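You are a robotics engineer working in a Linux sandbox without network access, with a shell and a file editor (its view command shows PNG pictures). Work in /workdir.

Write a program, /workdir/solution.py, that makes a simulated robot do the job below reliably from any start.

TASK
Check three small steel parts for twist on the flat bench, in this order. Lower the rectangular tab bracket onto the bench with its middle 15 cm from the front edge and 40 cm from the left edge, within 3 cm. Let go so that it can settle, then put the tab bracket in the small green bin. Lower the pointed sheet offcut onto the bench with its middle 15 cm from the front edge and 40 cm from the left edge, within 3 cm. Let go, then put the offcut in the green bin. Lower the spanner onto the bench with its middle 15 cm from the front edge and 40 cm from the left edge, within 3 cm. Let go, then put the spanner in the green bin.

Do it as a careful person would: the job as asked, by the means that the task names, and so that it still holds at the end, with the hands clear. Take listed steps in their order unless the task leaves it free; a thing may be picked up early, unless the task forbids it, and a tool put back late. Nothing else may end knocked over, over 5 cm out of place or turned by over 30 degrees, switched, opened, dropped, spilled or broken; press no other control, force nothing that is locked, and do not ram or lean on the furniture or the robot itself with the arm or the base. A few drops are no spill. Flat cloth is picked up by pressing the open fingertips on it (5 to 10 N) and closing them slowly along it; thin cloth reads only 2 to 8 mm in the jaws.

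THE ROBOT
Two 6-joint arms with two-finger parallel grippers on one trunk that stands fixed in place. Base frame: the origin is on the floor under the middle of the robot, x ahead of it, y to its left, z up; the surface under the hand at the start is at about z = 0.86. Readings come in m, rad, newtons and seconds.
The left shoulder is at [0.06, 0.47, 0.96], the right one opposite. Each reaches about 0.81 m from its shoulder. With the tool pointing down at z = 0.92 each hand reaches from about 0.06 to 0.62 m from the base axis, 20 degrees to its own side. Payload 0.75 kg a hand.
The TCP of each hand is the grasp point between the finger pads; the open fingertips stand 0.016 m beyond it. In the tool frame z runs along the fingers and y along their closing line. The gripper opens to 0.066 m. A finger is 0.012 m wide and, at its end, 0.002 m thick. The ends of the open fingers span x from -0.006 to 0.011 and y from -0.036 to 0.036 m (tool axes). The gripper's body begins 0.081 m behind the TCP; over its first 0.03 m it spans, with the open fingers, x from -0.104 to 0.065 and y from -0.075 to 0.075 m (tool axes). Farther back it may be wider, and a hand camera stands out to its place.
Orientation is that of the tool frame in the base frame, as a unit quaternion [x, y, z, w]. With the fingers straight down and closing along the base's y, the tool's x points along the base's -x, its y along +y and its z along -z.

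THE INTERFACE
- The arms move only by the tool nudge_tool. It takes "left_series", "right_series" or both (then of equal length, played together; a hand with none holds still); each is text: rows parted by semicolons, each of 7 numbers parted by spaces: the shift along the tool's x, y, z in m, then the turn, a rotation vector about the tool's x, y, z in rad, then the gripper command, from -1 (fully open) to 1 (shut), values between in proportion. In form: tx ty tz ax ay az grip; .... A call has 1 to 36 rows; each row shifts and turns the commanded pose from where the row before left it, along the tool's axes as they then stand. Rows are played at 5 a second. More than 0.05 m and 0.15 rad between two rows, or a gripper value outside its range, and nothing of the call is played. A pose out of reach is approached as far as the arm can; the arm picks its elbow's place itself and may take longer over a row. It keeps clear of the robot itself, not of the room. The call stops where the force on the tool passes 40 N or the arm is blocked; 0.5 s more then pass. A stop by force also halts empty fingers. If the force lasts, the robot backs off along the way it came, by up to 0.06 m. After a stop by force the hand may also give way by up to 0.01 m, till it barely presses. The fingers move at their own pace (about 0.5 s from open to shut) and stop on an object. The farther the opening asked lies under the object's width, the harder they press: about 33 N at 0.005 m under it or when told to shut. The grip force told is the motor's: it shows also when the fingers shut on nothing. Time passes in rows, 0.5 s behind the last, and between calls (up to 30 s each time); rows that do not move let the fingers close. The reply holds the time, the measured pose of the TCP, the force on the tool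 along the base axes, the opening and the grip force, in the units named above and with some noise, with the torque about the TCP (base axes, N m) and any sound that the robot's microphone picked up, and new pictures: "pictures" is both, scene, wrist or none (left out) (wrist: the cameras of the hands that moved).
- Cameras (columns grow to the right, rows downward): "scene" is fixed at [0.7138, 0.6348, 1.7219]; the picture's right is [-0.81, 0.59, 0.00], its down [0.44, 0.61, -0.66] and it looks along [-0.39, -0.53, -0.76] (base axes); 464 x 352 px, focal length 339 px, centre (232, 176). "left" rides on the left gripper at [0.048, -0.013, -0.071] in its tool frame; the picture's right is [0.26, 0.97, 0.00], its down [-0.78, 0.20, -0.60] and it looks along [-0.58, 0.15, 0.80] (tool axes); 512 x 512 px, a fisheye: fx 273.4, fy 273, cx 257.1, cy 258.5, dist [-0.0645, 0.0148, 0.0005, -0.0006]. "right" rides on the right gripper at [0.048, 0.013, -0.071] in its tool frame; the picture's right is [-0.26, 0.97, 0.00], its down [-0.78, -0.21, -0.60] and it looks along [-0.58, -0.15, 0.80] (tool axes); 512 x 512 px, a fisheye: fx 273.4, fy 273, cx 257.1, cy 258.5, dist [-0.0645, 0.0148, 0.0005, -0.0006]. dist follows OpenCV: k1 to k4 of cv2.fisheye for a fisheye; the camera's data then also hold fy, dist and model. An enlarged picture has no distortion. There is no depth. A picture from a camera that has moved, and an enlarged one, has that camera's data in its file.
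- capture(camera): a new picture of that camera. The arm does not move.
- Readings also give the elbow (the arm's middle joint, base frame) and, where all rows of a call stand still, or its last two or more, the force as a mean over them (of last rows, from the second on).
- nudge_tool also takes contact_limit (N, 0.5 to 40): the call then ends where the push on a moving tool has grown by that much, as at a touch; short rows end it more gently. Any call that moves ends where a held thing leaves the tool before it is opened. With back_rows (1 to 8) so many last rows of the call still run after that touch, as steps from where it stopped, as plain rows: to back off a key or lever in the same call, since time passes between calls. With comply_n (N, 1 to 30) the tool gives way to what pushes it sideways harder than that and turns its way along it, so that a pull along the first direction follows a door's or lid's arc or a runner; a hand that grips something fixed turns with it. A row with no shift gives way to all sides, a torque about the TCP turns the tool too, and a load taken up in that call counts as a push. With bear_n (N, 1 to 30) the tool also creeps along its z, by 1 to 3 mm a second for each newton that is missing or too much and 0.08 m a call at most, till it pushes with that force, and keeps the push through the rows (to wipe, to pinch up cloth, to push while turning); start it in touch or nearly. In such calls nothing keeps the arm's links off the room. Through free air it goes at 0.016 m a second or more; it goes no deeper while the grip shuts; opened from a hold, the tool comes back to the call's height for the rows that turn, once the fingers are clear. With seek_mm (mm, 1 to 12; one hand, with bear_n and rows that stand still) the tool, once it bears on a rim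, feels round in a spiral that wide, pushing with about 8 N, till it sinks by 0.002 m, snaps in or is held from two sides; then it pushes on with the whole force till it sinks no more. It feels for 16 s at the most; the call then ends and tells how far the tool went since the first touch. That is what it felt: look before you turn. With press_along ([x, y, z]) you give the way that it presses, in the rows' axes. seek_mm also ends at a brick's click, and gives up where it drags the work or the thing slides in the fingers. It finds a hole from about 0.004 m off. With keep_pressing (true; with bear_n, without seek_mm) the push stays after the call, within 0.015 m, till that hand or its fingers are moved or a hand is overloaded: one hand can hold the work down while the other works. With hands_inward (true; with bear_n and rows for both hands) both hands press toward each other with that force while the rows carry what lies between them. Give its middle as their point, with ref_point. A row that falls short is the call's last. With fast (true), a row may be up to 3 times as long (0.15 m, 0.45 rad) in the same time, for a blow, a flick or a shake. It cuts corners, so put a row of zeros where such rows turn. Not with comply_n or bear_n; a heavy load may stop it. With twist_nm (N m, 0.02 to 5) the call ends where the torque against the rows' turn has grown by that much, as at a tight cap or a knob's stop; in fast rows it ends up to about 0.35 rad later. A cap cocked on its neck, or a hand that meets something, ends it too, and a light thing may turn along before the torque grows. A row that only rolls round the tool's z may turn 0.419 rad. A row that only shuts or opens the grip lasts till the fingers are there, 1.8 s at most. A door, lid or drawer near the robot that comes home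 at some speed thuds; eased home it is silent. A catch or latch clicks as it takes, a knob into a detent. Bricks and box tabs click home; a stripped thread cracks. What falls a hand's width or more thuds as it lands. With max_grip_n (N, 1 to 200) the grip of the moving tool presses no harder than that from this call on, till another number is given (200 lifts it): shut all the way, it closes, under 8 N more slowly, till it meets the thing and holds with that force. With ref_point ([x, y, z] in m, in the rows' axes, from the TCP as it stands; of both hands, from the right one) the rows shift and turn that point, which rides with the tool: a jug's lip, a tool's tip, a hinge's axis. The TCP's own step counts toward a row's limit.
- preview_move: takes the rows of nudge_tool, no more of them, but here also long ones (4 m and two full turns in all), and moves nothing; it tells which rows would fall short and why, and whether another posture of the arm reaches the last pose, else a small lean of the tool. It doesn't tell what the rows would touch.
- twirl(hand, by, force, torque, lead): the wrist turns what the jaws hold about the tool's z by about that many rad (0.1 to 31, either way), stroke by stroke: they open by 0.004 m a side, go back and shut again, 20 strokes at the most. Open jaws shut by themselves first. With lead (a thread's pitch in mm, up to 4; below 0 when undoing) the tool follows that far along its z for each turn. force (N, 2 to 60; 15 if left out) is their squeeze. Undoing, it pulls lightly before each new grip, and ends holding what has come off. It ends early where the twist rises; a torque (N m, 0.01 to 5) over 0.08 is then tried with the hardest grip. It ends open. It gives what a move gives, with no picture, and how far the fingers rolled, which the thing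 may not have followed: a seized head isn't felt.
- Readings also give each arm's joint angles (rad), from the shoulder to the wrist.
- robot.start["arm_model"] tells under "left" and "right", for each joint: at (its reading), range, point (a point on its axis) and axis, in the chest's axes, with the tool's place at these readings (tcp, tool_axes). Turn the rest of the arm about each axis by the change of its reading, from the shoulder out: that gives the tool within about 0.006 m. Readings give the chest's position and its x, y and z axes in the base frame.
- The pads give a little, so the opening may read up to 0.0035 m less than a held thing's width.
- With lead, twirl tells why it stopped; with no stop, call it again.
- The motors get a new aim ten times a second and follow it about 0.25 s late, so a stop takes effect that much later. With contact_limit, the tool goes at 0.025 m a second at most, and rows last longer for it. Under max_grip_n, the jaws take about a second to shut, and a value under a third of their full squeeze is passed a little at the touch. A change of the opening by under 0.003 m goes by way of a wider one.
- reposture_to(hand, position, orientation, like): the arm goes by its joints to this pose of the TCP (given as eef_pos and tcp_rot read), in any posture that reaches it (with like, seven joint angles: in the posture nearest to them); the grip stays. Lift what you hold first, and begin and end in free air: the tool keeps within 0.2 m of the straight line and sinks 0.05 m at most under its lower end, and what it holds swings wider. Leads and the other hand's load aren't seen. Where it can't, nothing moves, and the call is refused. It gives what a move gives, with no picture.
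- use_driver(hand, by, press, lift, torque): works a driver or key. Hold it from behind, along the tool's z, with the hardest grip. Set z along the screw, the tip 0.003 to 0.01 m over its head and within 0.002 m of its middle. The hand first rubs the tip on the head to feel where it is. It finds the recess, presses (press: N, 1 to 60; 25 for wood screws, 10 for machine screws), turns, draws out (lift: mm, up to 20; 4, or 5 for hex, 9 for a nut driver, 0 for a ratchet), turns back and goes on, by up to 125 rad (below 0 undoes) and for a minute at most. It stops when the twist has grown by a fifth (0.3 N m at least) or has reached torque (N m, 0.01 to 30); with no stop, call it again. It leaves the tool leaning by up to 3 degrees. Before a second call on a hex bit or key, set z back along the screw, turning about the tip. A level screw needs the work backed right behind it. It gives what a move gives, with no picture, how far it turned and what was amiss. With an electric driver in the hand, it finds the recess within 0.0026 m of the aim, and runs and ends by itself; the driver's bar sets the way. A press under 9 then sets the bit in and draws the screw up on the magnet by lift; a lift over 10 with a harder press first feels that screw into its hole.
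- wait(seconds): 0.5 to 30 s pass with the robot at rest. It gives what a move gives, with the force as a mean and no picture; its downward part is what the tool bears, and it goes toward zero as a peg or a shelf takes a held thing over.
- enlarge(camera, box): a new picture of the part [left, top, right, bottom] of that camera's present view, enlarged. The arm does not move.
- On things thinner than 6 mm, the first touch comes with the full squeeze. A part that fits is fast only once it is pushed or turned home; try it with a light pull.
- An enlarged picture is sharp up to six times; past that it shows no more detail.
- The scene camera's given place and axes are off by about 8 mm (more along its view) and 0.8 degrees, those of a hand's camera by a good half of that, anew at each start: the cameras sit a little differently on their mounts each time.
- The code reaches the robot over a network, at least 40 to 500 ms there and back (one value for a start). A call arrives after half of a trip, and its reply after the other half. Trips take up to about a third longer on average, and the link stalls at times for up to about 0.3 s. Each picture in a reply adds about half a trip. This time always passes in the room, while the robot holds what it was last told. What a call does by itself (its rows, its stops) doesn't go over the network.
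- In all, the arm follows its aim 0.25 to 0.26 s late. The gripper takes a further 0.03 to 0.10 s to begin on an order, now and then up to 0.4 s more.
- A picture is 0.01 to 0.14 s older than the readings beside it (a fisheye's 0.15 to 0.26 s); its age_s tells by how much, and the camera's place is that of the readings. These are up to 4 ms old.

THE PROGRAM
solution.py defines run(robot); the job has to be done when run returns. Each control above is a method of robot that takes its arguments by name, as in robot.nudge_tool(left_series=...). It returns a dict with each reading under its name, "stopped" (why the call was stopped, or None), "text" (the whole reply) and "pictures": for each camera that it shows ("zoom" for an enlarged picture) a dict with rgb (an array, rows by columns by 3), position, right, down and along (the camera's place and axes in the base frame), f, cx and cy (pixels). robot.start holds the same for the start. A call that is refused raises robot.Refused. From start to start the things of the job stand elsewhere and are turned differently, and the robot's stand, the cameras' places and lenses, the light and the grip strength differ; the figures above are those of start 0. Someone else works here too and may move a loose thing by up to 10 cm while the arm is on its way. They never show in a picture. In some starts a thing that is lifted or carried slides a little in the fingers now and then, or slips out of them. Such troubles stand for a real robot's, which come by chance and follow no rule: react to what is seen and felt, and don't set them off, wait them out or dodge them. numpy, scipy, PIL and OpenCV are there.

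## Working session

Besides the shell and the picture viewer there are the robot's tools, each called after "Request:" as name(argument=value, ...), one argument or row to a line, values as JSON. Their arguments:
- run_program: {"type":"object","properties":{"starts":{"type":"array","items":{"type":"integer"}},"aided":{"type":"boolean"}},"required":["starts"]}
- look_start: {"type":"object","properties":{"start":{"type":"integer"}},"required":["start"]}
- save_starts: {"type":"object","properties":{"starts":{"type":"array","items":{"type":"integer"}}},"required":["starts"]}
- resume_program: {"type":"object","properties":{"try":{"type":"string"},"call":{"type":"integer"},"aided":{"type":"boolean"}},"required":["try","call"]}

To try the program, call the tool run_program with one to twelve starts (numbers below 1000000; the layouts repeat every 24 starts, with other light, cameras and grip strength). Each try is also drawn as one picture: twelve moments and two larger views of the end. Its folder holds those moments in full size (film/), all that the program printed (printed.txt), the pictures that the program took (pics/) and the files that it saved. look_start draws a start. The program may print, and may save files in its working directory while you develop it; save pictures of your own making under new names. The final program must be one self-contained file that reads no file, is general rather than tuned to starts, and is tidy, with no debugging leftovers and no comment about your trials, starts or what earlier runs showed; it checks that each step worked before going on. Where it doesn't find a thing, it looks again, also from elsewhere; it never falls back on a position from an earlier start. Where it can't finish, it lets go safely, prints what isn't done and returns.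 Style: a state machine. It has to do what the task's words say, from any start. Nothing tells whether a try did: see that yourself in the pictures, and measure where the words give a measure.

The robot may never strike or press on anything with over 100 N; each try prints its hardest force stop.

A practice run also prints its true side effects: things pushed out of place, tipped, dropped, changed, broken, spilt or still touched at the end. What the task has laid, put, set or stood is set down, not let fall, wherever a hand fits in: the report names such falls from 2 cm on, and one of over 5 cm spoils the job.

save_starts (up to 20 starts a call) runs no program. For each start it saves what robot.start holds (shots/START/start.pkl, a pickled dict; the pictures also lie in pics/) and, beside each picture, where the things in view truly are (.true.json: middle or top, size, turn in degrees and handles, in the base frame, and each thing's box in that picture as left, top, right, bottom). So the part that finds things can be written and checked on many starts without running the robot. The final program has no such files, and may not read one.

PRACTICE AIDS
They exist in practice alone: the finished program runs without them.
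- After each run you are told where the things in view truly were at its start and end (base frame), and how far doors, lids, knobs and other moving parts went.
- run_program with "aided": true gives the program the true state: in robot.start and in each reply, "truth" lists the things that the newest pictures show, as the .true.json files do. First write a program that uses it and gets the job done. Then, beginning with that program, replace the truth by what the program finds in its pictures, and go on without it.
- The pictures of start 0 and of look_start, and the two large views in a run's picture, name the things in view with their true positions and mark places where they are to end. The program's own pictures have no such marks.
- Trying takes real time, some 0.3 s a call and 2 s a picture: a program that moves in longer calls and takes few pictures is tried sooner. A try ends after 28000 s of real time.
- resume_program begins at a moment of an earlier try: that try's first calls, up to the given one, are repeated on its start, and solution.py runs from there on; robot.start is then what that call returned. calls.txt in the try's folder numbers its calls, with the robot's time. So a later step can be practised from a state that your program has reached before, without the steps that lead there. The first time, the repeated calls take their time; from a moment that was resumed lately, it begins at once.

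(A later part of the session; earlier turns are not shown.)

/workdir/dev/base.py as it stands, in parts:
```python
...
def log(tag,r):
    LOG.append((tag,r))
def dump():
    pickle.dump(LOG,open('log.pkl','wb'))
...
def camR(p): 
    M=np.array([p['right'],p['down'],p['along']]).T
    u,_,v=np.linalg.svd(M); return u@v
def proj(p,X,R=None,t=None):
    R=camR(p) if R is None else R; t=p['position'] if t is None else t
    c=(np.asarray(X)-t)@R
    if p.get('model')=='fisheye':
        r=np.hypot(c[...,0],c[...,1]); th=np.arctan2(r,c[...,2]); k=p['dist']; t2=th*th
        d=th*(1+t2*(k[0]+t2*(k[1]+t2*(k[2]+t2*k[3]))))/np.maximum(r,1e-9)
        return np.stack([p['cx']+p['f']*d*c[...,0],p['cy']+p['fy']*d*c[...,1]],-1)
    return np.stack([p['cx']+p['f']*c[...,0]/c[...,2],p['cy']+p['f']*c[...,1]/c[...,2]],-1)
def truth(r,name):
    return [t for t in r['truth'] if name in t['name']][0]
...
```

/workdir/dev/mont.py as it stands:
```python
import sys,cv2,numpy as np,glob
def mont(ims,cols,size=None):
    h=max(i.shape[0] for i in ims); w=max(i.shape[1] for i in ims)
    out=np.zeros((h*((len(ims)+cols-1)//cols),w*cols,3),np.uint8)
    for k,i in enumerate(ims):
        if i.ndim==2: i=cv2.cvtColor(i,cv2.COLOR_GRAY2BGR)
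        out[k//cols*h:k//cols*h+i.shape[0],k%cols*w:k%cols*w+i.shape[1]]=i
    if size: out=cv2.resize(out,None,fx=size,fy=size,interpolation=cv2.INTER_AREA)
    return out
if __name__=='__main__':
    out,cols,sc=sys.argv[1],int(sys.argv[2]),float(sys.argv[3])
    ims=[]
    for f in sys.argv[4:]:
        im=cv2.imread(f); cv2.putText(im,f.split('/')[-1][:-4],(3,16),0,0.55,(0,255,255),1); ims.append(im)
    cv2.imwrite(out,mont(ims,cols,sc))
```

Request:
run_program(
  starts=[3],
  aided=true,
)

```text
start 3: the program ran to its end; ended at 77 s after 45 calls; force stops 0; side effects: none; picture: runs/004_start3/film.png
truly, at the start (base frame, m): steel tab bracket middle [0.413, 0.293, 0.871], turned -90.0 degrees; steel work bench middle [0.7, -0.6, 0.43], turned -90.0 degrees; small green bin middle [0.433, -0.058, 0.89], turned -25.0 degrees; steel offcut middle [0.403, 0.123, 0.866], turned -90.0 degrees; spanner middle [0.481, 0.442, 0.864], turned -90.0 degrees
truly, at the end (base frame, m): steel tab bracket middle [0.413, 0.293, 0.871], turned -90.0 degrees; steel work bench middle [0.7, -0.6, 0.43], turned -90.0 degrees; small green bin middle [0.433, -0.058, 0.89], turned -25.0 degrees; steel offcut middle [0.403, 0.123, 0.866], turned -90.0 degrees; spanner middle [0.481, 0.442, 0.864], turned -90.0 degrees; steel cross member middle [0.665, -0.165, 0.879], turned -88.0 degrees
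1  0.2 -0.4] rot [0.  0.1 0. ] F [1.9, -0.2, 2.2] w 0.0661 0.1 None
bracket t 12.7 cmd [0.413 0.293 0.93 ] err mm [2.5 0.5 4.5] rot [ 0.  -0.6  0.5] F [2.6, -0.6, 7.1] w 0.0661 0.1 None
bracket t 14.5 cmd [0.413 0.363 0.93 ] err mm [ 0.3 -1.4 -5.9] rot [ 0.4  0.9 -0.2] F [15.8, -6.1, -0.4] w 0.0661 0.0 None
bracket t 18.5 cmd [0.343 0.293 0.93 ] err mm [ 2.3  0.4 -5.1] rot [0.7 0.6 0. ] F [14.0, -7.5, -0.7] w 0.0661 0.0 None
bracket t 22.4 cmd [0.413 0.223 0.93 ] err mm [-0.8  1.7  0. ] rot [ 0.6 -0.1 -0.2] F [-8.8, 7.1, 0.6] w 0.0661 0.1 None
bracket t 26.4 cmd [0.413 0.293 0.93 ] err mm [ 0.6 -1.8 -7.3] rot [0.9 0.9 0.2] F [15.1, -8.2, -0.6] w 0.0661 0.1 None
offcut t 30.4 cmd [0.403 0.123 0.93 ] err mm [-0.9  1.9 -0.4] rot [ 0.6 -0.4  0.3] F [-14.2, 14.1, -2.8] w 0.0661 0.0 None
offcut t 32.1 cmd [0.403 0.193 0.93 ] err mm [ -0.3  -0.7 -11. ] rot [ 1.4  1.1 -0.2] F [15.1, -13.3, -0.7] w 0.0661 0.1 None
offcut t 36.1 cmd [0.333 0.123 0.93 ] err mm [-0.7  3.  -9.2] rot [ 1.6  0.7 -0.1] F [-5.2, 6.5, -5.9] w 0.0661 0.0 None
offcut t 40.1 cmd [0.403 0.053 0.93 ] err mm [0.7 0.4 0.3] rot [ 0.7 -0.1 -0.4] F [-18.1, 21.3, -6.0] w 0.0661 0.0 None
offcut t 44.0 cmd [0.403 0.123 0.93 ] err mm [ -0.3   0.1 -14.5] rot [1.6 0.8 0.1] F [17.3, -17.3, -0.1] w 0.0661 0.0 None
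spanner t 48.0 cmd [0.481 0.442 0.93 ] err mm [-3.  -2.1 -6.2] rot [-0.   1.   0.2] F [-8.4, 0.4, -6.6] w 0.0661 0.1 None
spanner t 49.7 cmd [0.481 0.512 0.93 ] err mm [-3.5 -2.7 -4.2] rot [-0.3  0.8  0.2] F [-8.1, -1.6, -4.8] w 0.0661 0.0 None
spanner t 53.7 cmd [0.411 0.442 0.93 ] err mm [ 1.2 -1.3 -6.1] rot [0.  1.1 0.1] F [16.2, -1.1, -0.9] w 0.0661 0.1 None
spanner t 57.7 cmd [0.481 0.372 0.93 ] err mm [-2.4  1.3  0.9] rot [-0.1 -0.1 -0.2] F [-14.8, 4.5, -2.6] w 0.0661 0.0 None
spanner t 61.7 cmd [0.481 0.442 0.93 ] err mm [ 1.1 -2.  -5.5] rot [-0.2  0.9  0. ] F [9.5, -2.1, -2.4] w 0.0661 0.0 None
home t 64.5 cmd [0.35 0.35 1.1 ] err mm [ 2.4 -1.5 -9.7] rot [ 0.6  1.1 -0.1] F [1.2, 0.7, -9.6] w 0.0661 0.0 None
bin t 68.3 cmd [ 0.433 -0.118  1.03 ] err mm [ 1.3 -0.8 -1.5] rot [-0.5 -0.2 -0.6] F [-18.4, -17.7, -10.6] w 0.0661 0.1 None
bin t 70.8 cmd [ 0.4118 -0.0792  1.    ] err mm [ 2.1 -1.5 -1.9] rot [-0.6 -0.  -0.1] F [-14.3, -16.6, -4.9] w 0.0661 0.1 None
bin t 73.2 cmd [ 0.383 -0.058  1.   ] err mm [ 2.3 -1.1 -9. ] rot [-1.1  0.3  0.2] F [5.2, 6.0, 3.9] w 0.0661 0.1 None
bin t 76.3 cmd [ 0.433 -0.058  0.96 ] err mm [ 0.2  0.1 -1.3] rot [-0.5 -0.1 -0.3] F [-6.7, -6.2, 1.5] w 0.0661 0.2 None
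```

```bash
cd /workdir; P=runs/004_start3/pics; ls $P/*.png | xargs -n1 basename | tr '\n' ' '; Z=($(ls $P/*zoom.png)); python3 dev/mont.py view/a.png 4 0.9 ${Z[@]:0:14} ${Z[19]}; python3 dev/mont.py view/b.png 4 0.9 ${Z[@]:14:4} $(ls $P/*right.png | tail -4) $(ls $P/*left.png | sed -n 2,5p)
```

```text
000_left.png 000_right.png 000_scene.png 001_zoom.png 002_zoom.png 003_zoom.png 004_zoom.png 005_left.png 006_left.png 007_left.png 009_left.png 010_left.png 011_left.png 013_zoom.png 014_left.png 015_zoom.png 016_left.png 018_zoom.png 019_left.png 020_zoom.png 021_left.png 023_zoom.png 024_left.png 025_zoom.png 026_left.png 028_zoom.png 029_left.png 030_zoom.png 031_left.png 033_zoom.png 034_left.png 035_zoom.png 036_left.png 038_zoom.png 039_left.png 040_zoom.png 041_left.png 043_zoom.png 044_left.png 045_zoom.png 046_left.png 048_zoom.png 049_left.png 050_right.png 050_scene.png 051_right.png 051_scene.png 052_right.png 052_scene.png 053_right.png 053_scene.png 054_zoom.png 
```

View /workdir/view/a.png

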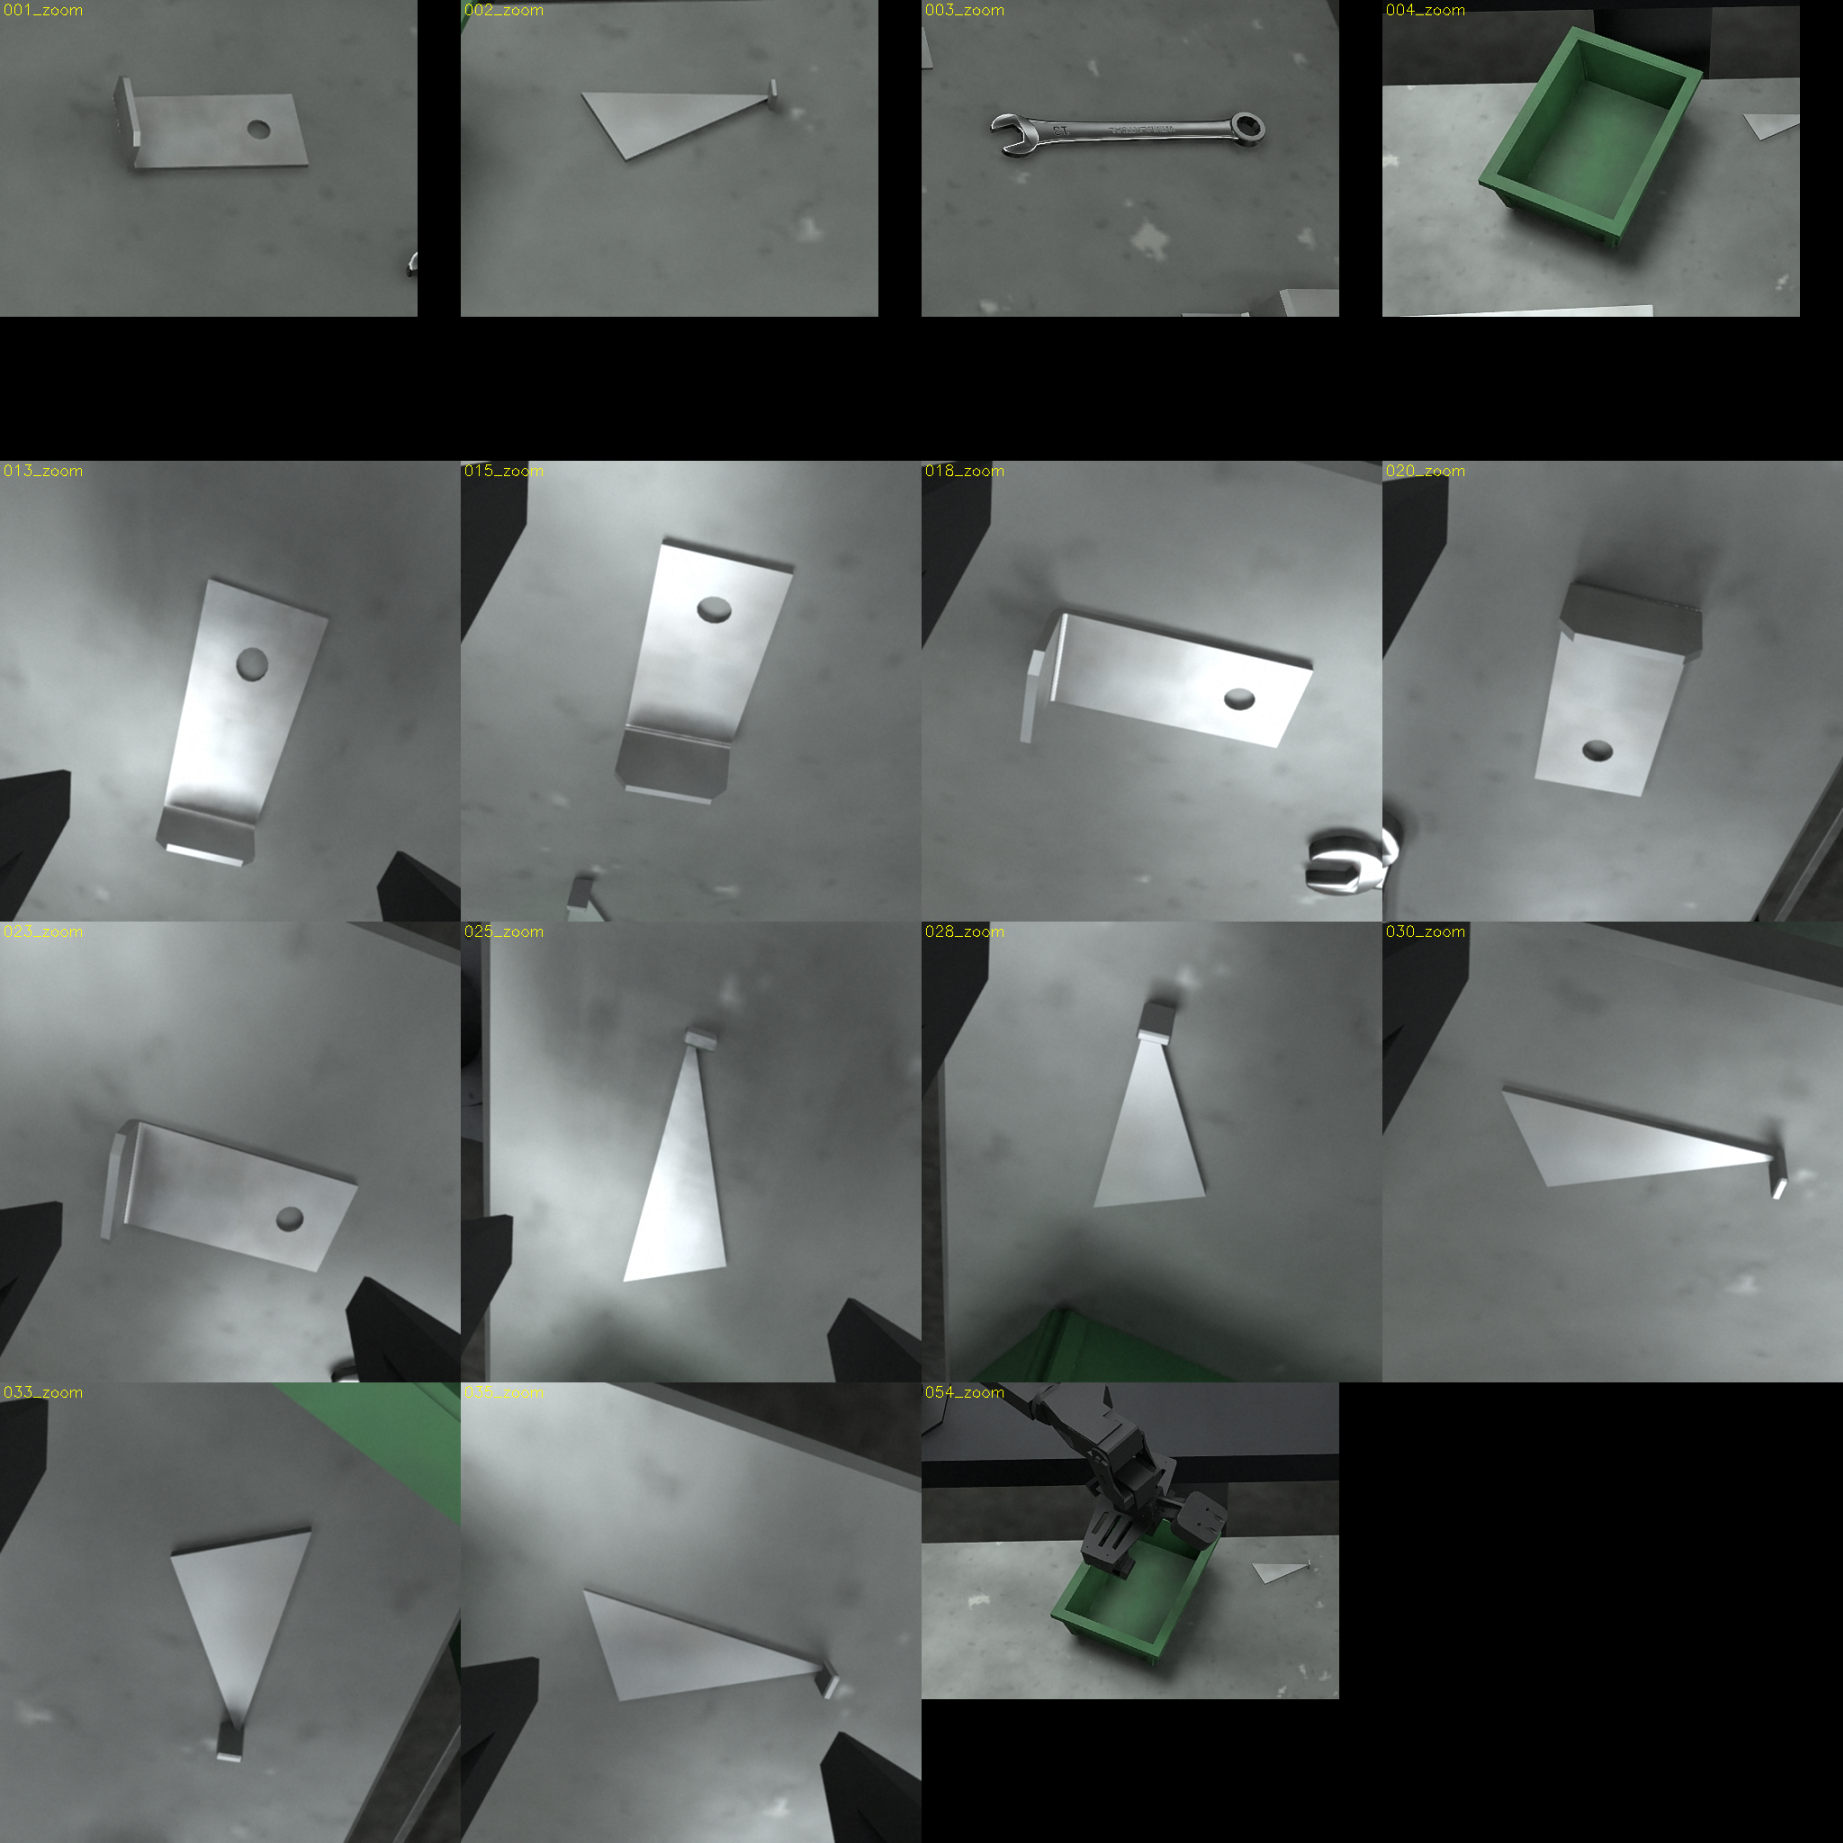

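View /workdir/view/b.png

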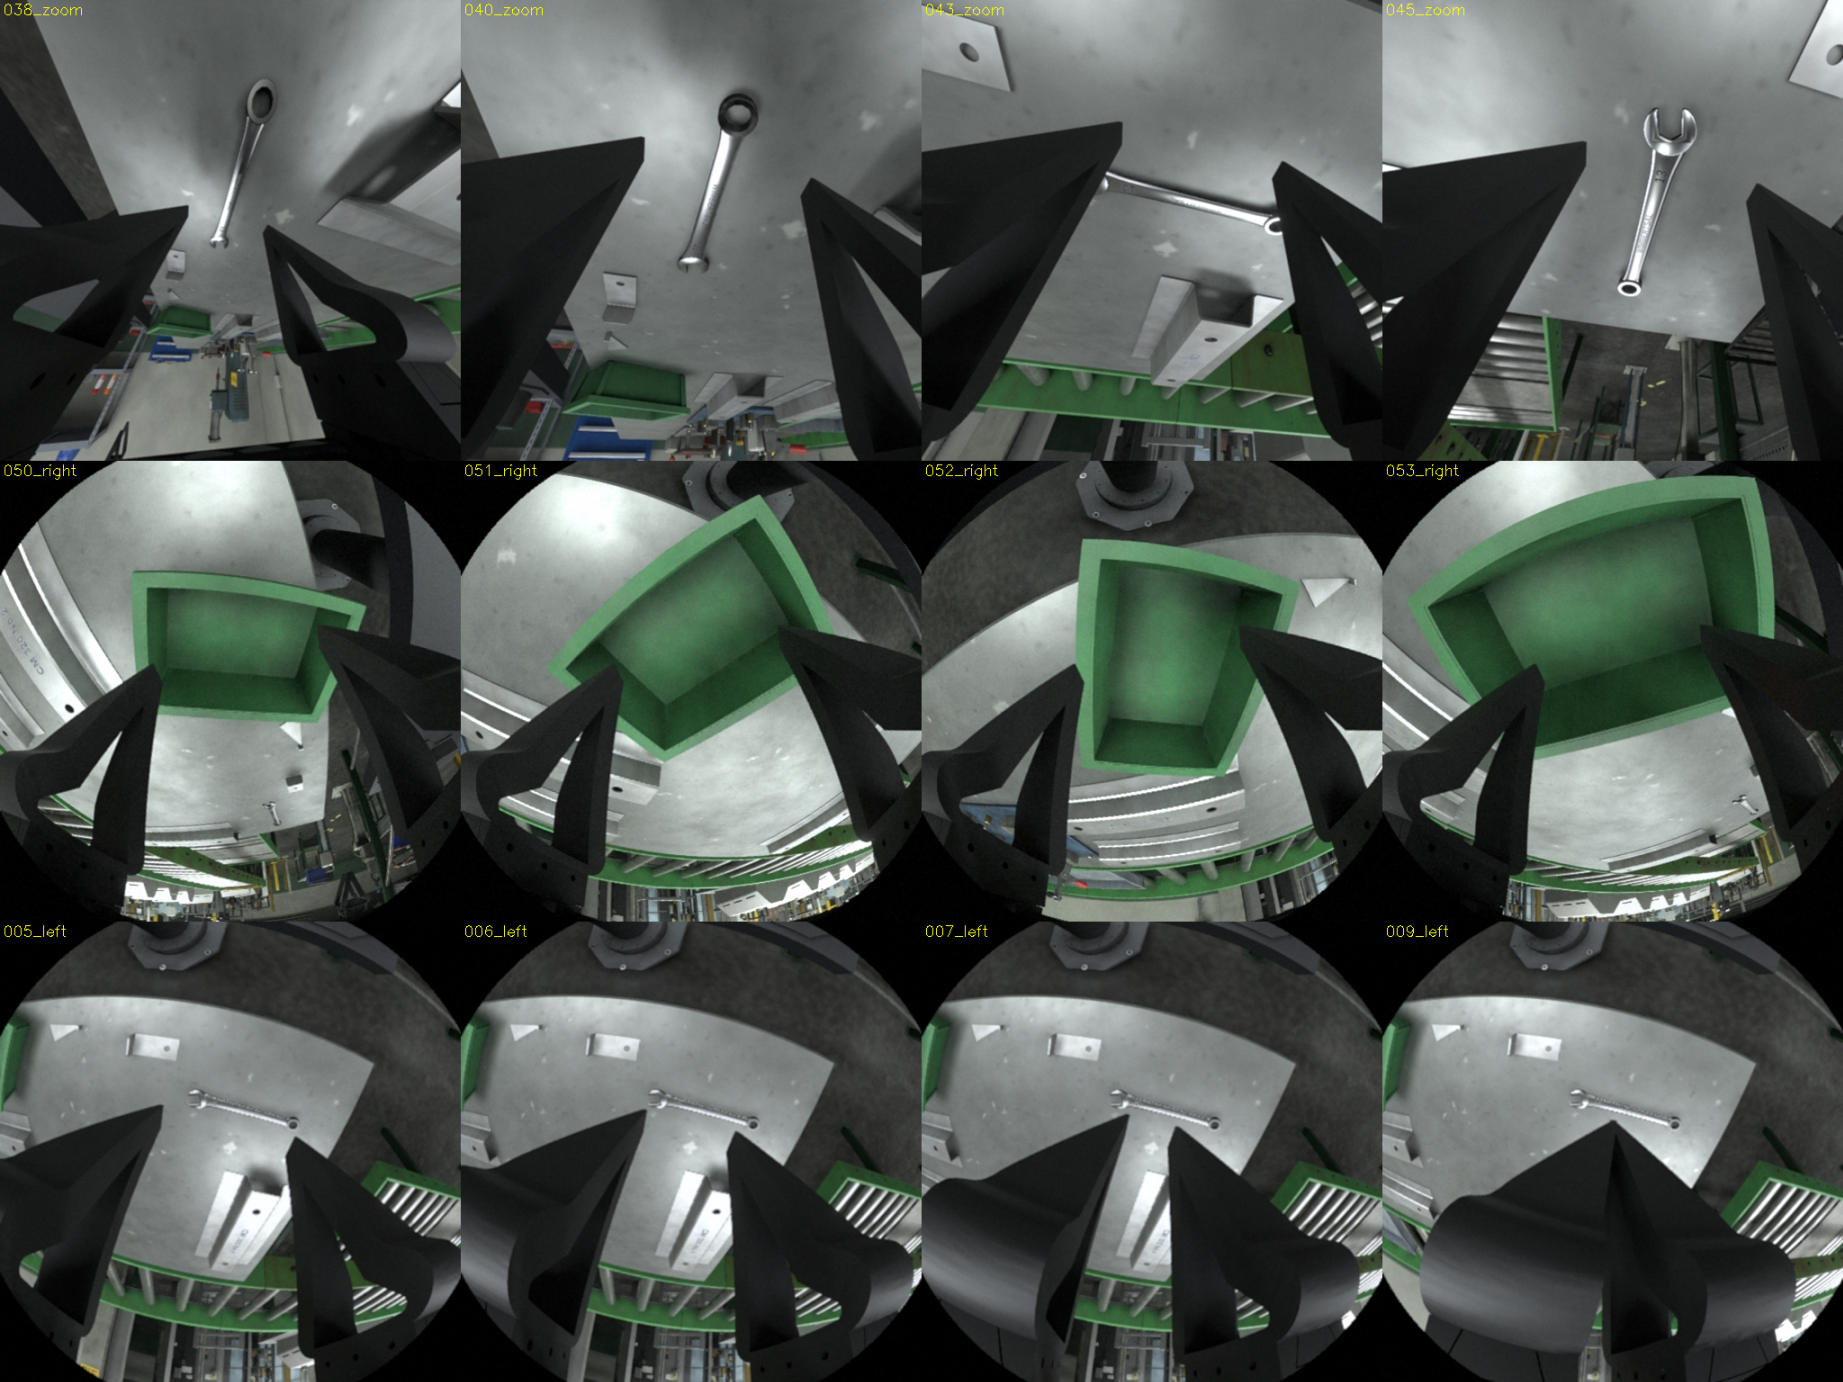

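```bash
cd /workdir; cat > dev/look.py <<'EOF'
import sys; sys.path.insert(0,'/workdir/dev')
from base import *
from mont import mont
def bgr(p): return np.ascontiguousarray(p['rgb'][...,::-1])
def ortho(p,c,yaw,hu,hv,z,res,R=None,t=None):
    u=np.arange(-hu,hu+res/2,res); v=np.arange(-hv,hv+res/2,res)
    U,V=np.meshgrid(u,-v); cs,sn=np.cos(yaw),np.sin(yaw)
    X=np.stack([c[0]+cs*U-sn*V,c[1]+sn*U+cs*V,np.full_like(U,z)],-1)
    m=proj(p,X,R,t).astype(np.float32)
    return cv2.remap(bgr(p),m[...,0],m[...,1],cv2.INTER_CUBIC)
def grid(im,hu,hv,res,step=0.01):
    im=im.copy()
    for k in range(-20,21):
        x=int(round((hu+k*step)/res)); y=int(round((hv-k*step)/res))
        cv2.line(im,(x,0),(x,8),(0,255,255),1); cv2.putText(im,str(int(round(k*step*1e3))),(x-8,20),0,0.35,(0,255,255),1)
        cv2.line(im,(0,y),(8,y),(0,255,255),1); cv2.putText(im,str(int(round(k*step*1e3))),(10,y+4),0,0.35,(0,255,255),1)
        for j in range(-20,21): cv2.circle(im,(x,int(round((hv-j*step)/res))),1,(0,0,255),-1)
    return im
EOF
cat > dev/m1.py <<'EOF'
from look import *
L=pickle.load(open('../runs/004_start3/log.pkl','rb'))
ims=[]
for (tag,r),n,hu,hv,z,res in ((L[1],'bracket',.06,.04,.863,.00015),(L[2],'offcut',.06,.04,.862,.00015),(L[3],'spanner',.1,.04,.866,.00025),(L[4],'bin',.12,.09,.92,.0003)):
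    t=truth(r,n); ims.append(grid(ortho(r['pictures']['zoom'],t['centre'],np.radians(t['yaw']),hu,hv,z,res),hu,hv,res))
cv2.imwrite('../view/a.png',mont(ims,2))
EOF
cd dev; python3 m1.py
```

```text
(no output)
```

View /workdir/view/a.png

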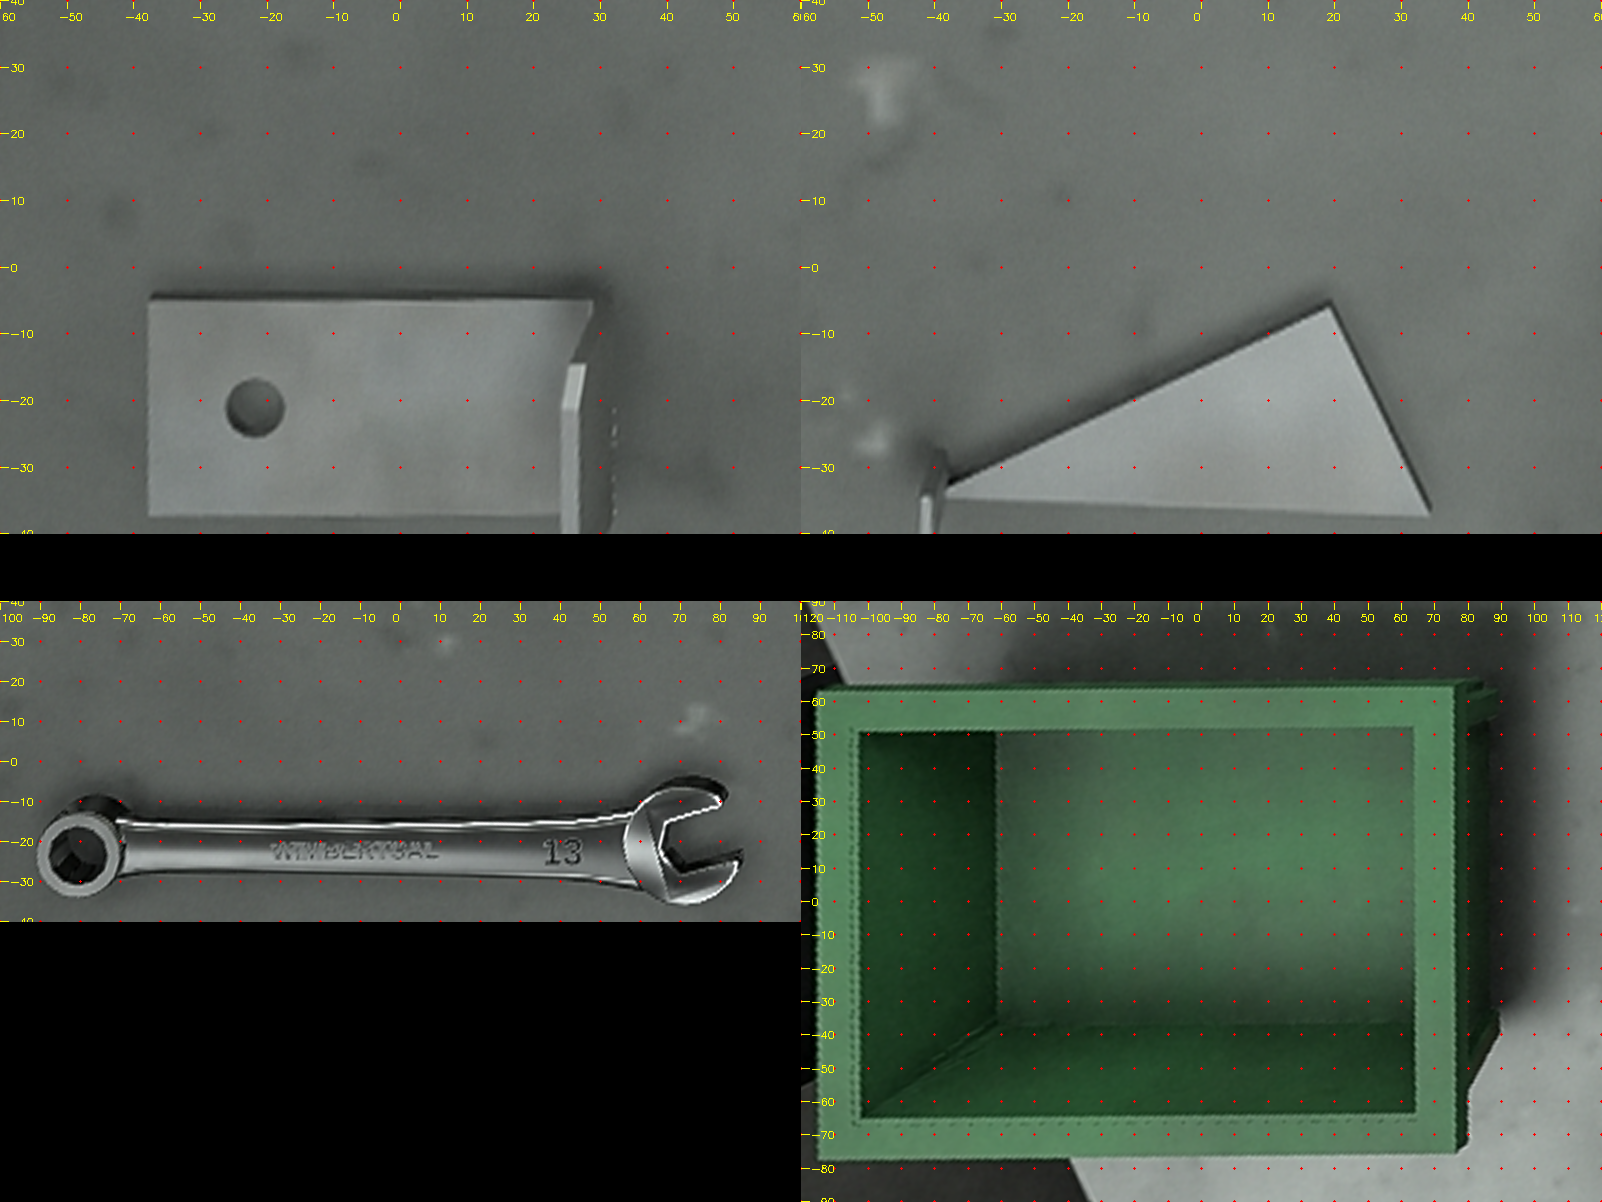

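```bash
cd /workdir/dev; cat > edge.py <<'EOF'
from look import *
from scipy.optimize import least_squares
from scipy import ndimage as ndi
ZB=0.86
def seg(a,b,step,trim=0.0):
    a,b=np.array(a,float),np.array(b,float); l=np.linalg.norm(b-a); n=max(1,int(round((l-2*trim)/step)))
    s=(trim+(np.arange(n)+0.5)/n*(l-2*trim))/l
    return np.c_[a+s[:,None]*(b-a),np.tile((b-a)/l,(n,1))]
def poly(P,z,step,closed=True,trim=0.001):
    P=[list(p)+[z] for p in P]
    return np.vstack([seg(P[i],P[(i+1)%len(P)],step,trim) for i in range(len(P)-(not closed))])
def arc(c,r,z,n,a0=0,a1=2*np.pi):
    a=a0+(np.arange(n)+.5)/n*(a1-a0)
    return np.c_[c[0]+r*np.cos(a),c[1]+r*np.sin(a),np.full(n,z),-np.sin(a),np.cos(a),np.zeros(n)]
def rect(a,b): return [(-a,-b),(a,-b),(a,b),(-a,b)]
MODEL={
 'bracket':np.vstack([poly([(.031,.016),(-.035,.016),(-.035,-.016),(.031,-.016)],.003,.003,False),arc((-.019,0),.0045,.003,8),
     seg((.032,-.012,.022),(.032,.012,.022),.004),seg((.035,-.012,.022),(.035,.012,.022),.004)]),
 'offcut':poly([(-.0345,-.0125),(.0375,-.0155),(.0225,.0155),(-.0345,-.0112)],.002,.003,False),
 'spanner':np.vstack([seg((-.06,-.0065,.005),(.045,-.0065,.005),.004),seg((-.06,.0065,.005),(.045,.0065,.005),.004),arc((-.0765,0),.0103,.009,12,.8,2*np.pi-.8),arc((.074,0),.0148,.007,5,.9,2.4),arc((.074,0),.0148,.007,5,-2.4,-.7)]),
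 'bin':np.vstack([poly(rect(.095,.07),.06,.008,trim=.003),poly(rect(.083,.058),.06,.008,trim=.003)]),
}
def place(M,x,y,yaw):
    R=Rot.from_euler('z',yaw).as_matrix()
    return np.c_[M[:,:3]@R.T+[x,y,ZB],M[:,3:]@R.T]
def bench(xf,yl,back=False):
    out=[seg((xf,-.5,ZB),(xf,yl,ZB),.012),seg((xf,yl,ZB),(xf+.2,yl,ZB),.012)]
    if back: out.append(seg((xf+.72,-.1,ZB),(xf+.72,yl,ZB),.03))
    return np.vstack(out)
class View:
    def __init__(s,p):
        s.p=p; s.R=camR(p); s.t=np.array(p['position']); rgb=p['rgb'].astype(np.float32)
        s.g=cv2.GaussianBlur(np.sqrt(rgb+4),(0,0),0.8)
        s.H,s.W=rgb.shape[:2]
        s.dark=cv2.GaussianBlur(rgb.max(2),(0,0),1)
    def lines(s,M,R,t):
        u=proj(s.p,M[:,:3],R,t); d=proj(s.p,M[:,:3]+1e-3*M[:,3:],R,t)-u
        d/=np.linalg.norm(d,axis=1,keepdims=True)+1e-9
        c=(M[:,:3]-t)@R
        ok=(c[:,2]/np.linalg.norm(c,axis=1)>0.5)&(u[:,0]>5)&(u[:,0]<s.W-5)&(u[:,1]>5)&(u[:,1]<s.H-5)
        return u,d,np.c_[-d[:,1],d[:,0]],ok
    def profile(s,u,d,n,reach):
        o=np.arange(-reach-1,reach+1.01,.5); acc=0
        for a in (-1.5,0,1.5):
            q=(u[:,None]+o[None,:,None]*n[:,None]+a*d[:,None]).astype(np.float32)
            acc=acc+cv2.remap(s.g,q[...,0],q[...,1],cv2.INTER_LINEAR,borderMode=cv2.BORDER_REPLICATE)/3
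        return o[1:-1],np.sqrt(((acc[:,2:]-acc[:,:-2])**2).mean(2))
    def match(s,M,R,t,reach):
        u,d,n,ok=s.lines(M,R,t); o,g=s.profile(u,d,n,reach)
        peak=(g[:,1:-1]>=g[:,:-2])&(g[:,1:-1]>g[:,2:])
        sc=np.where(peak,np.minimum(g[:,1:-1],1.0)*np.exp(-.5*(o[1:-1]/(reach*.8))**2)+.05*g[:,1:-1],0)
        k=sc.argmax(1)+1; i=np.arange(len(u))
        a,b,c=g[i,k-1],g[i,k],g[i,k+1]
        off=o[k]+.25*(a-c)/np.minimum(a-2*b+c,-1e-6)
        ok&=(b>.12)&(sc.max(1)>0)
        return u+off[:,None]*n,n,ok
def draw(v,M,R,t,scale=1):
    im=cv2.resize(bgr(v.p),None,fx=scale,fy=scale,interpolation=cv2.INTER_CUBIC); u,d,n,ok=v.lines(M,R,t)
    for q in u[ok]: cv2.circle(im,tuple(int(round(((x+.5)*scale-.5)*16)) for x in q),14,(0,0,255),-1,cv2.LINE_AA,4)
    return im
def world(r,T=None,back=True):
    T=T or r['truth']; out=[]
    for t in T:
        for n in MODEL:
            if n in t['name']: out.append(place(MODEL[n],*t['centre'][:2],np.radians(t['yaw'])))
        if 'bench' in t['name']: out.append(bench(t['centre'][0]-.36,t['centre'][1]+1.21,back))
    return np.vstack(out)
def coarse(v,M,piv,x0=None,span=6):
    g=v.g.mean(2); gx=cv2.Sobel(g,cv2.CV_32F,1,0)/8; gy=cv2.Sobel(g,cv2.CV_32F,0,1)/8
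    m=np.hypot(gx,gy)+1e-6; w=m/(m+.25)/m**2
    F=cv2.GaussianBlur(np.dstack([(gx*gx-gy*gy)*w,2*gx*gy*w]),(0,0),2.5)
    best=(-1e9,None); x0=np.zeros(3) if x0 is None else x0
    for st,sp in ((1.2,span),(.5,1.0)):
        a=np.radians(np.arange(-sp,sp+.01,st))
        for dx in np.stack(np.meshgrid(a,a,a),-1).reshape(-1,3):
            D=Rot.from_rotvec(x0+dx).as_matrix(); R=D@v.R; t=piv+D@(v.t-piv)
            u,d,n,ok=v.lines(M,R,t); q=np.round(u[ok]).astype(int); n=n[ok]
            f=F[q[:,1],q[:,0]]; sc=(f[:,0]*(n[:,0]**2-n[:,1]**2)+f[:,1]*2*n[:,0]*n[:,1]).sum()
            if sc>best[0]: best=(sc,x0+dx,R,t)
        x0=best[1]
    return best[2],best[3]
def fitpose(v,M,R,t,reaches=(12,8,5,3,2,2)):
    for reach in reaches:
        q,n,ok=v.match(M,R,t,reach)
        def res(x): return np.r_[((proj(v.p,M[ok,:3],Rot.from_rotvec(x[:3]).as_matrix()@R,t+x[3:])-q[ok])*n[ok]).sum(1),x[:3]*10,x[3:]*30]
        s=least_squares(res,np.zeros(6),loss='cauchy',f_scale=reach/4)
        R=Rot.from_rotvec(s.x[:3]).as_matrix()@R; t=t+s.x[3:]
    r=res(s.x)[:-6]; 
    C=np.linalg.inv(s.jac.T@s.jac)
    return R,t,np.mean(np.abs(r)<.7),ok.sum(),np.sqrt(np.diag(C))
EOF
cat > m2.py <<'EOF'
from edge import *
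import sys
L=pickle.load(open(sys.argv[1]+'/log.pkl','rb'))
ims=[];out=[]
for i,(tag,r) in enumerate(L):
    for cam in ('left','right'):
        if cam not in r['pictures'] or (tag=='grip'): continue
        v=View(r['pictures'][cam]); M=world(r)
        tcp=np.array(r[cam+'_eef_pos'])
        R,t=coarse(v,M,tcp)
        R,t,inl,n,sd=fitpose(v,M,R,t)
        D=R@v.R.T; dt=t+D@(tcp-v.t)-tcp
        print(i,tag,cam,'rot',np.round(np.degrees(Rot.from_matrix(D).as_rotvec()),2),'dtcp',np.round(dt*1e3,1),'inl %.2f n %d'%(inl,n),np.round(np.degrees(sd[:3]),2),np.round(r[cam+'_joint angles'],2))
        ims.append(draw(v,M,R,t)); out.append((i,cam,R,t,inl))
pickle.dump(out,open(sys.argv[1]+'/poses.pkl','wb'))
cv2.imwrite('../view/a.png',mont(ims[:12],4,.95)); cv2.imwrite('../view/b.png',mont(ims[12:24],4,.95))
EOF
python3 m2.py ../runs/004_start3
```

```text
0 start left rot [-2.22 -1.12 -0.69] dtcp [-1.8  1.1 -7.3] inl 0.80 n 274 [0.15 0.09 0.08] [ 0.2  -0.09  0.    1.44  0.    1.8   0.2 ]
0 start right rot [ 0.26  0.21 -2.09] dtcp [ -3.8 -16.3  70.1] inl 0.81 n 134 [0.67 0.4  0.19] [ 0.   -0.34  0.    1.58 -0.    1.9  -0.  ]
10 bracket left rot [-2.74 -0.46  0.65] dtcp [ 1.3 -0.4 -9.9] inl 0.73 n 303 [0.08 0.17 0.06] [ 0.46  0.19  0.    1.75 -0.    1.19 -1.1 ]
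12 bracket left rot [-2.12 -0.82  0.76] dtcp [ 1.2  1.4 -5.8] inl 0.57 n 360 [0.05 0.15 0.08] [ 0.3   0.14  0.    1.86 -0.    1.16 -1.28]
14 bracket left rot [-1.26  6.97  1.12] dtcp [-3.5 -5.2 11.2] inl 0.80 n 190 [0.16 0.14 0.08] [ 0.56  0.03  0.    2.   -0.    1.13  0.56]
16 bracket left rot [-2.24  0.41  0.76] dtcp [-2.5 -4.2 -7.2] inl 0.68 n 222 [0.14 0.43 0.07] [ 0.61  0.3   0.    1.6  -0.01  1.24  2.18]
18 bracket left rot [-0.43  0.06  0.97] dtcp [-2.4 -3.  -6.7] inl 0.68 n 149 [0.17 0.12 0.11] [ 0.47  0.22  0.    1.75 -0.01  1.19  0.48]
20 offcut left rot [-2.96  0.55  0.12] dtcp [ -0.1  -1.7 -10. ] inl 0.92 n 204 [0.12 0.11 0.07] [ 0.79  0.49  0.    1.3  -0.01  1.35 -0.77]
22 offcut left rot [-2.58  0.46  0.51] dtcp [-0.1  1.7 -7.4] inl 0.64 n 262 [0.08 0.13 0.07] [ 0.68  0.37  0.    1.54 -0.01  1.26 -0.89]
24 offcut left rot [-1.12  6.88  2.03] dtcp [-0.  -3.6  0.1] inl 0.56 n 126 [0.21 0.12 0.16] [ 0.9   0.36  0.    1.55 -0.01  1.26  0.91]
26 offcut left rot [-2.34  2.48  0.14] dtcp [-2.2 -5.1 -5.7] inl 0.68 n 305 [0.1  0.25 0.06] [ 0.88  0.72  0.    0.91 -0.01  1.52  2.45]
28 offcut left rot [-0.85  6.76  0.98] dtcp [ 0.5 -1.9 -5.6] inl 0.59 n 194 [0.16 0.12 0.08] [ 0.8   0.53  0.    1.29 -0.01  1.35  0.8 ]
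30 spanner left rot [-1.99 -1.95  0.79] dtcp [ 1.7  4.3 -5.5] inl 0.61 n 389 [0.06 0.19 0.07] [ 0.07  0.29  0.    1.65  0.    1.22 -1.5 ]
32 spanner left rot [-1.98 -1.47  0.41] dtcp [ 4.1  2.8 -8.3] inl 0.61 n 406 [0.07 0.12 0.08] [-0.1   0.28  0.    1.65  0.    1.23 -1.66]
34 spanner left rot [-1.58 -0.1   0.68] dtcp [-0.7  4.3 -4.7] inl 0.65 n 158 [0.25 0.16 0.13] [0.08 0.09 0.   1.93 0.   1.14 0.08]
36 spanner left rot [-2.18 -0.49  0.66] dtcp [-0.6 -1.3 -7.6] inl 0.65 n 171 [0.17 0.24 0.12] [0.23 0.3  0.   1.6  0.   1.24 1.79]
38 spanner left rot [-3.6   0.36  1.21] dtcp [-0.3  2.6 -2.4] inl 0.69 n 103 [0.25 0.14 0.19] [0.07 0.3  0.   1.63 0.   1.23 0.07]
40 home left rot [-2.38 -0.65 -0.55] dtcp [-2.6  0.1 -8. ] inl 0.77 n 292 [0.09 0.1  0.08] [ 0.4  -0.12  0.    1.61 -0.    1.68  0.39]
41 bin right rot [ 4.16  3.39 -1.84] dtcp [ 1.2  2.4 -1.5] inl 0.79 n 403 [0.07 0.14 0.04] [ 0.76  0.61  0.    0.78 -0.01  1.76 -0.81]
42 bin right rot [ 4.04  2.35 -2.27] dtcp [-0.3  0.2 -1.2] inl 0.76 n 230 [0.1  0.09 0.07] [ 0.84  0.65  0.    0.8  -0.01  1.7   0.05]
43 bin right rot [ 3.36  2.12 -2.15] dtcp [-2.1 -1.8 -1.6] inl 0.92 n 239 [0.13 0.08 0.05] [ 0.9   0.65  0.    0.82 -0.01  1.69  0.9 ]
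44 bin right rot [ 4.15  2.53 -1.94] dtcp [-0.   0.8 -1.4] inl 0.64 n 314 [0.1  0.1  0.07] [ 0.84  0.82  0.    0.64 -0.01  1.7  -0.29]
```

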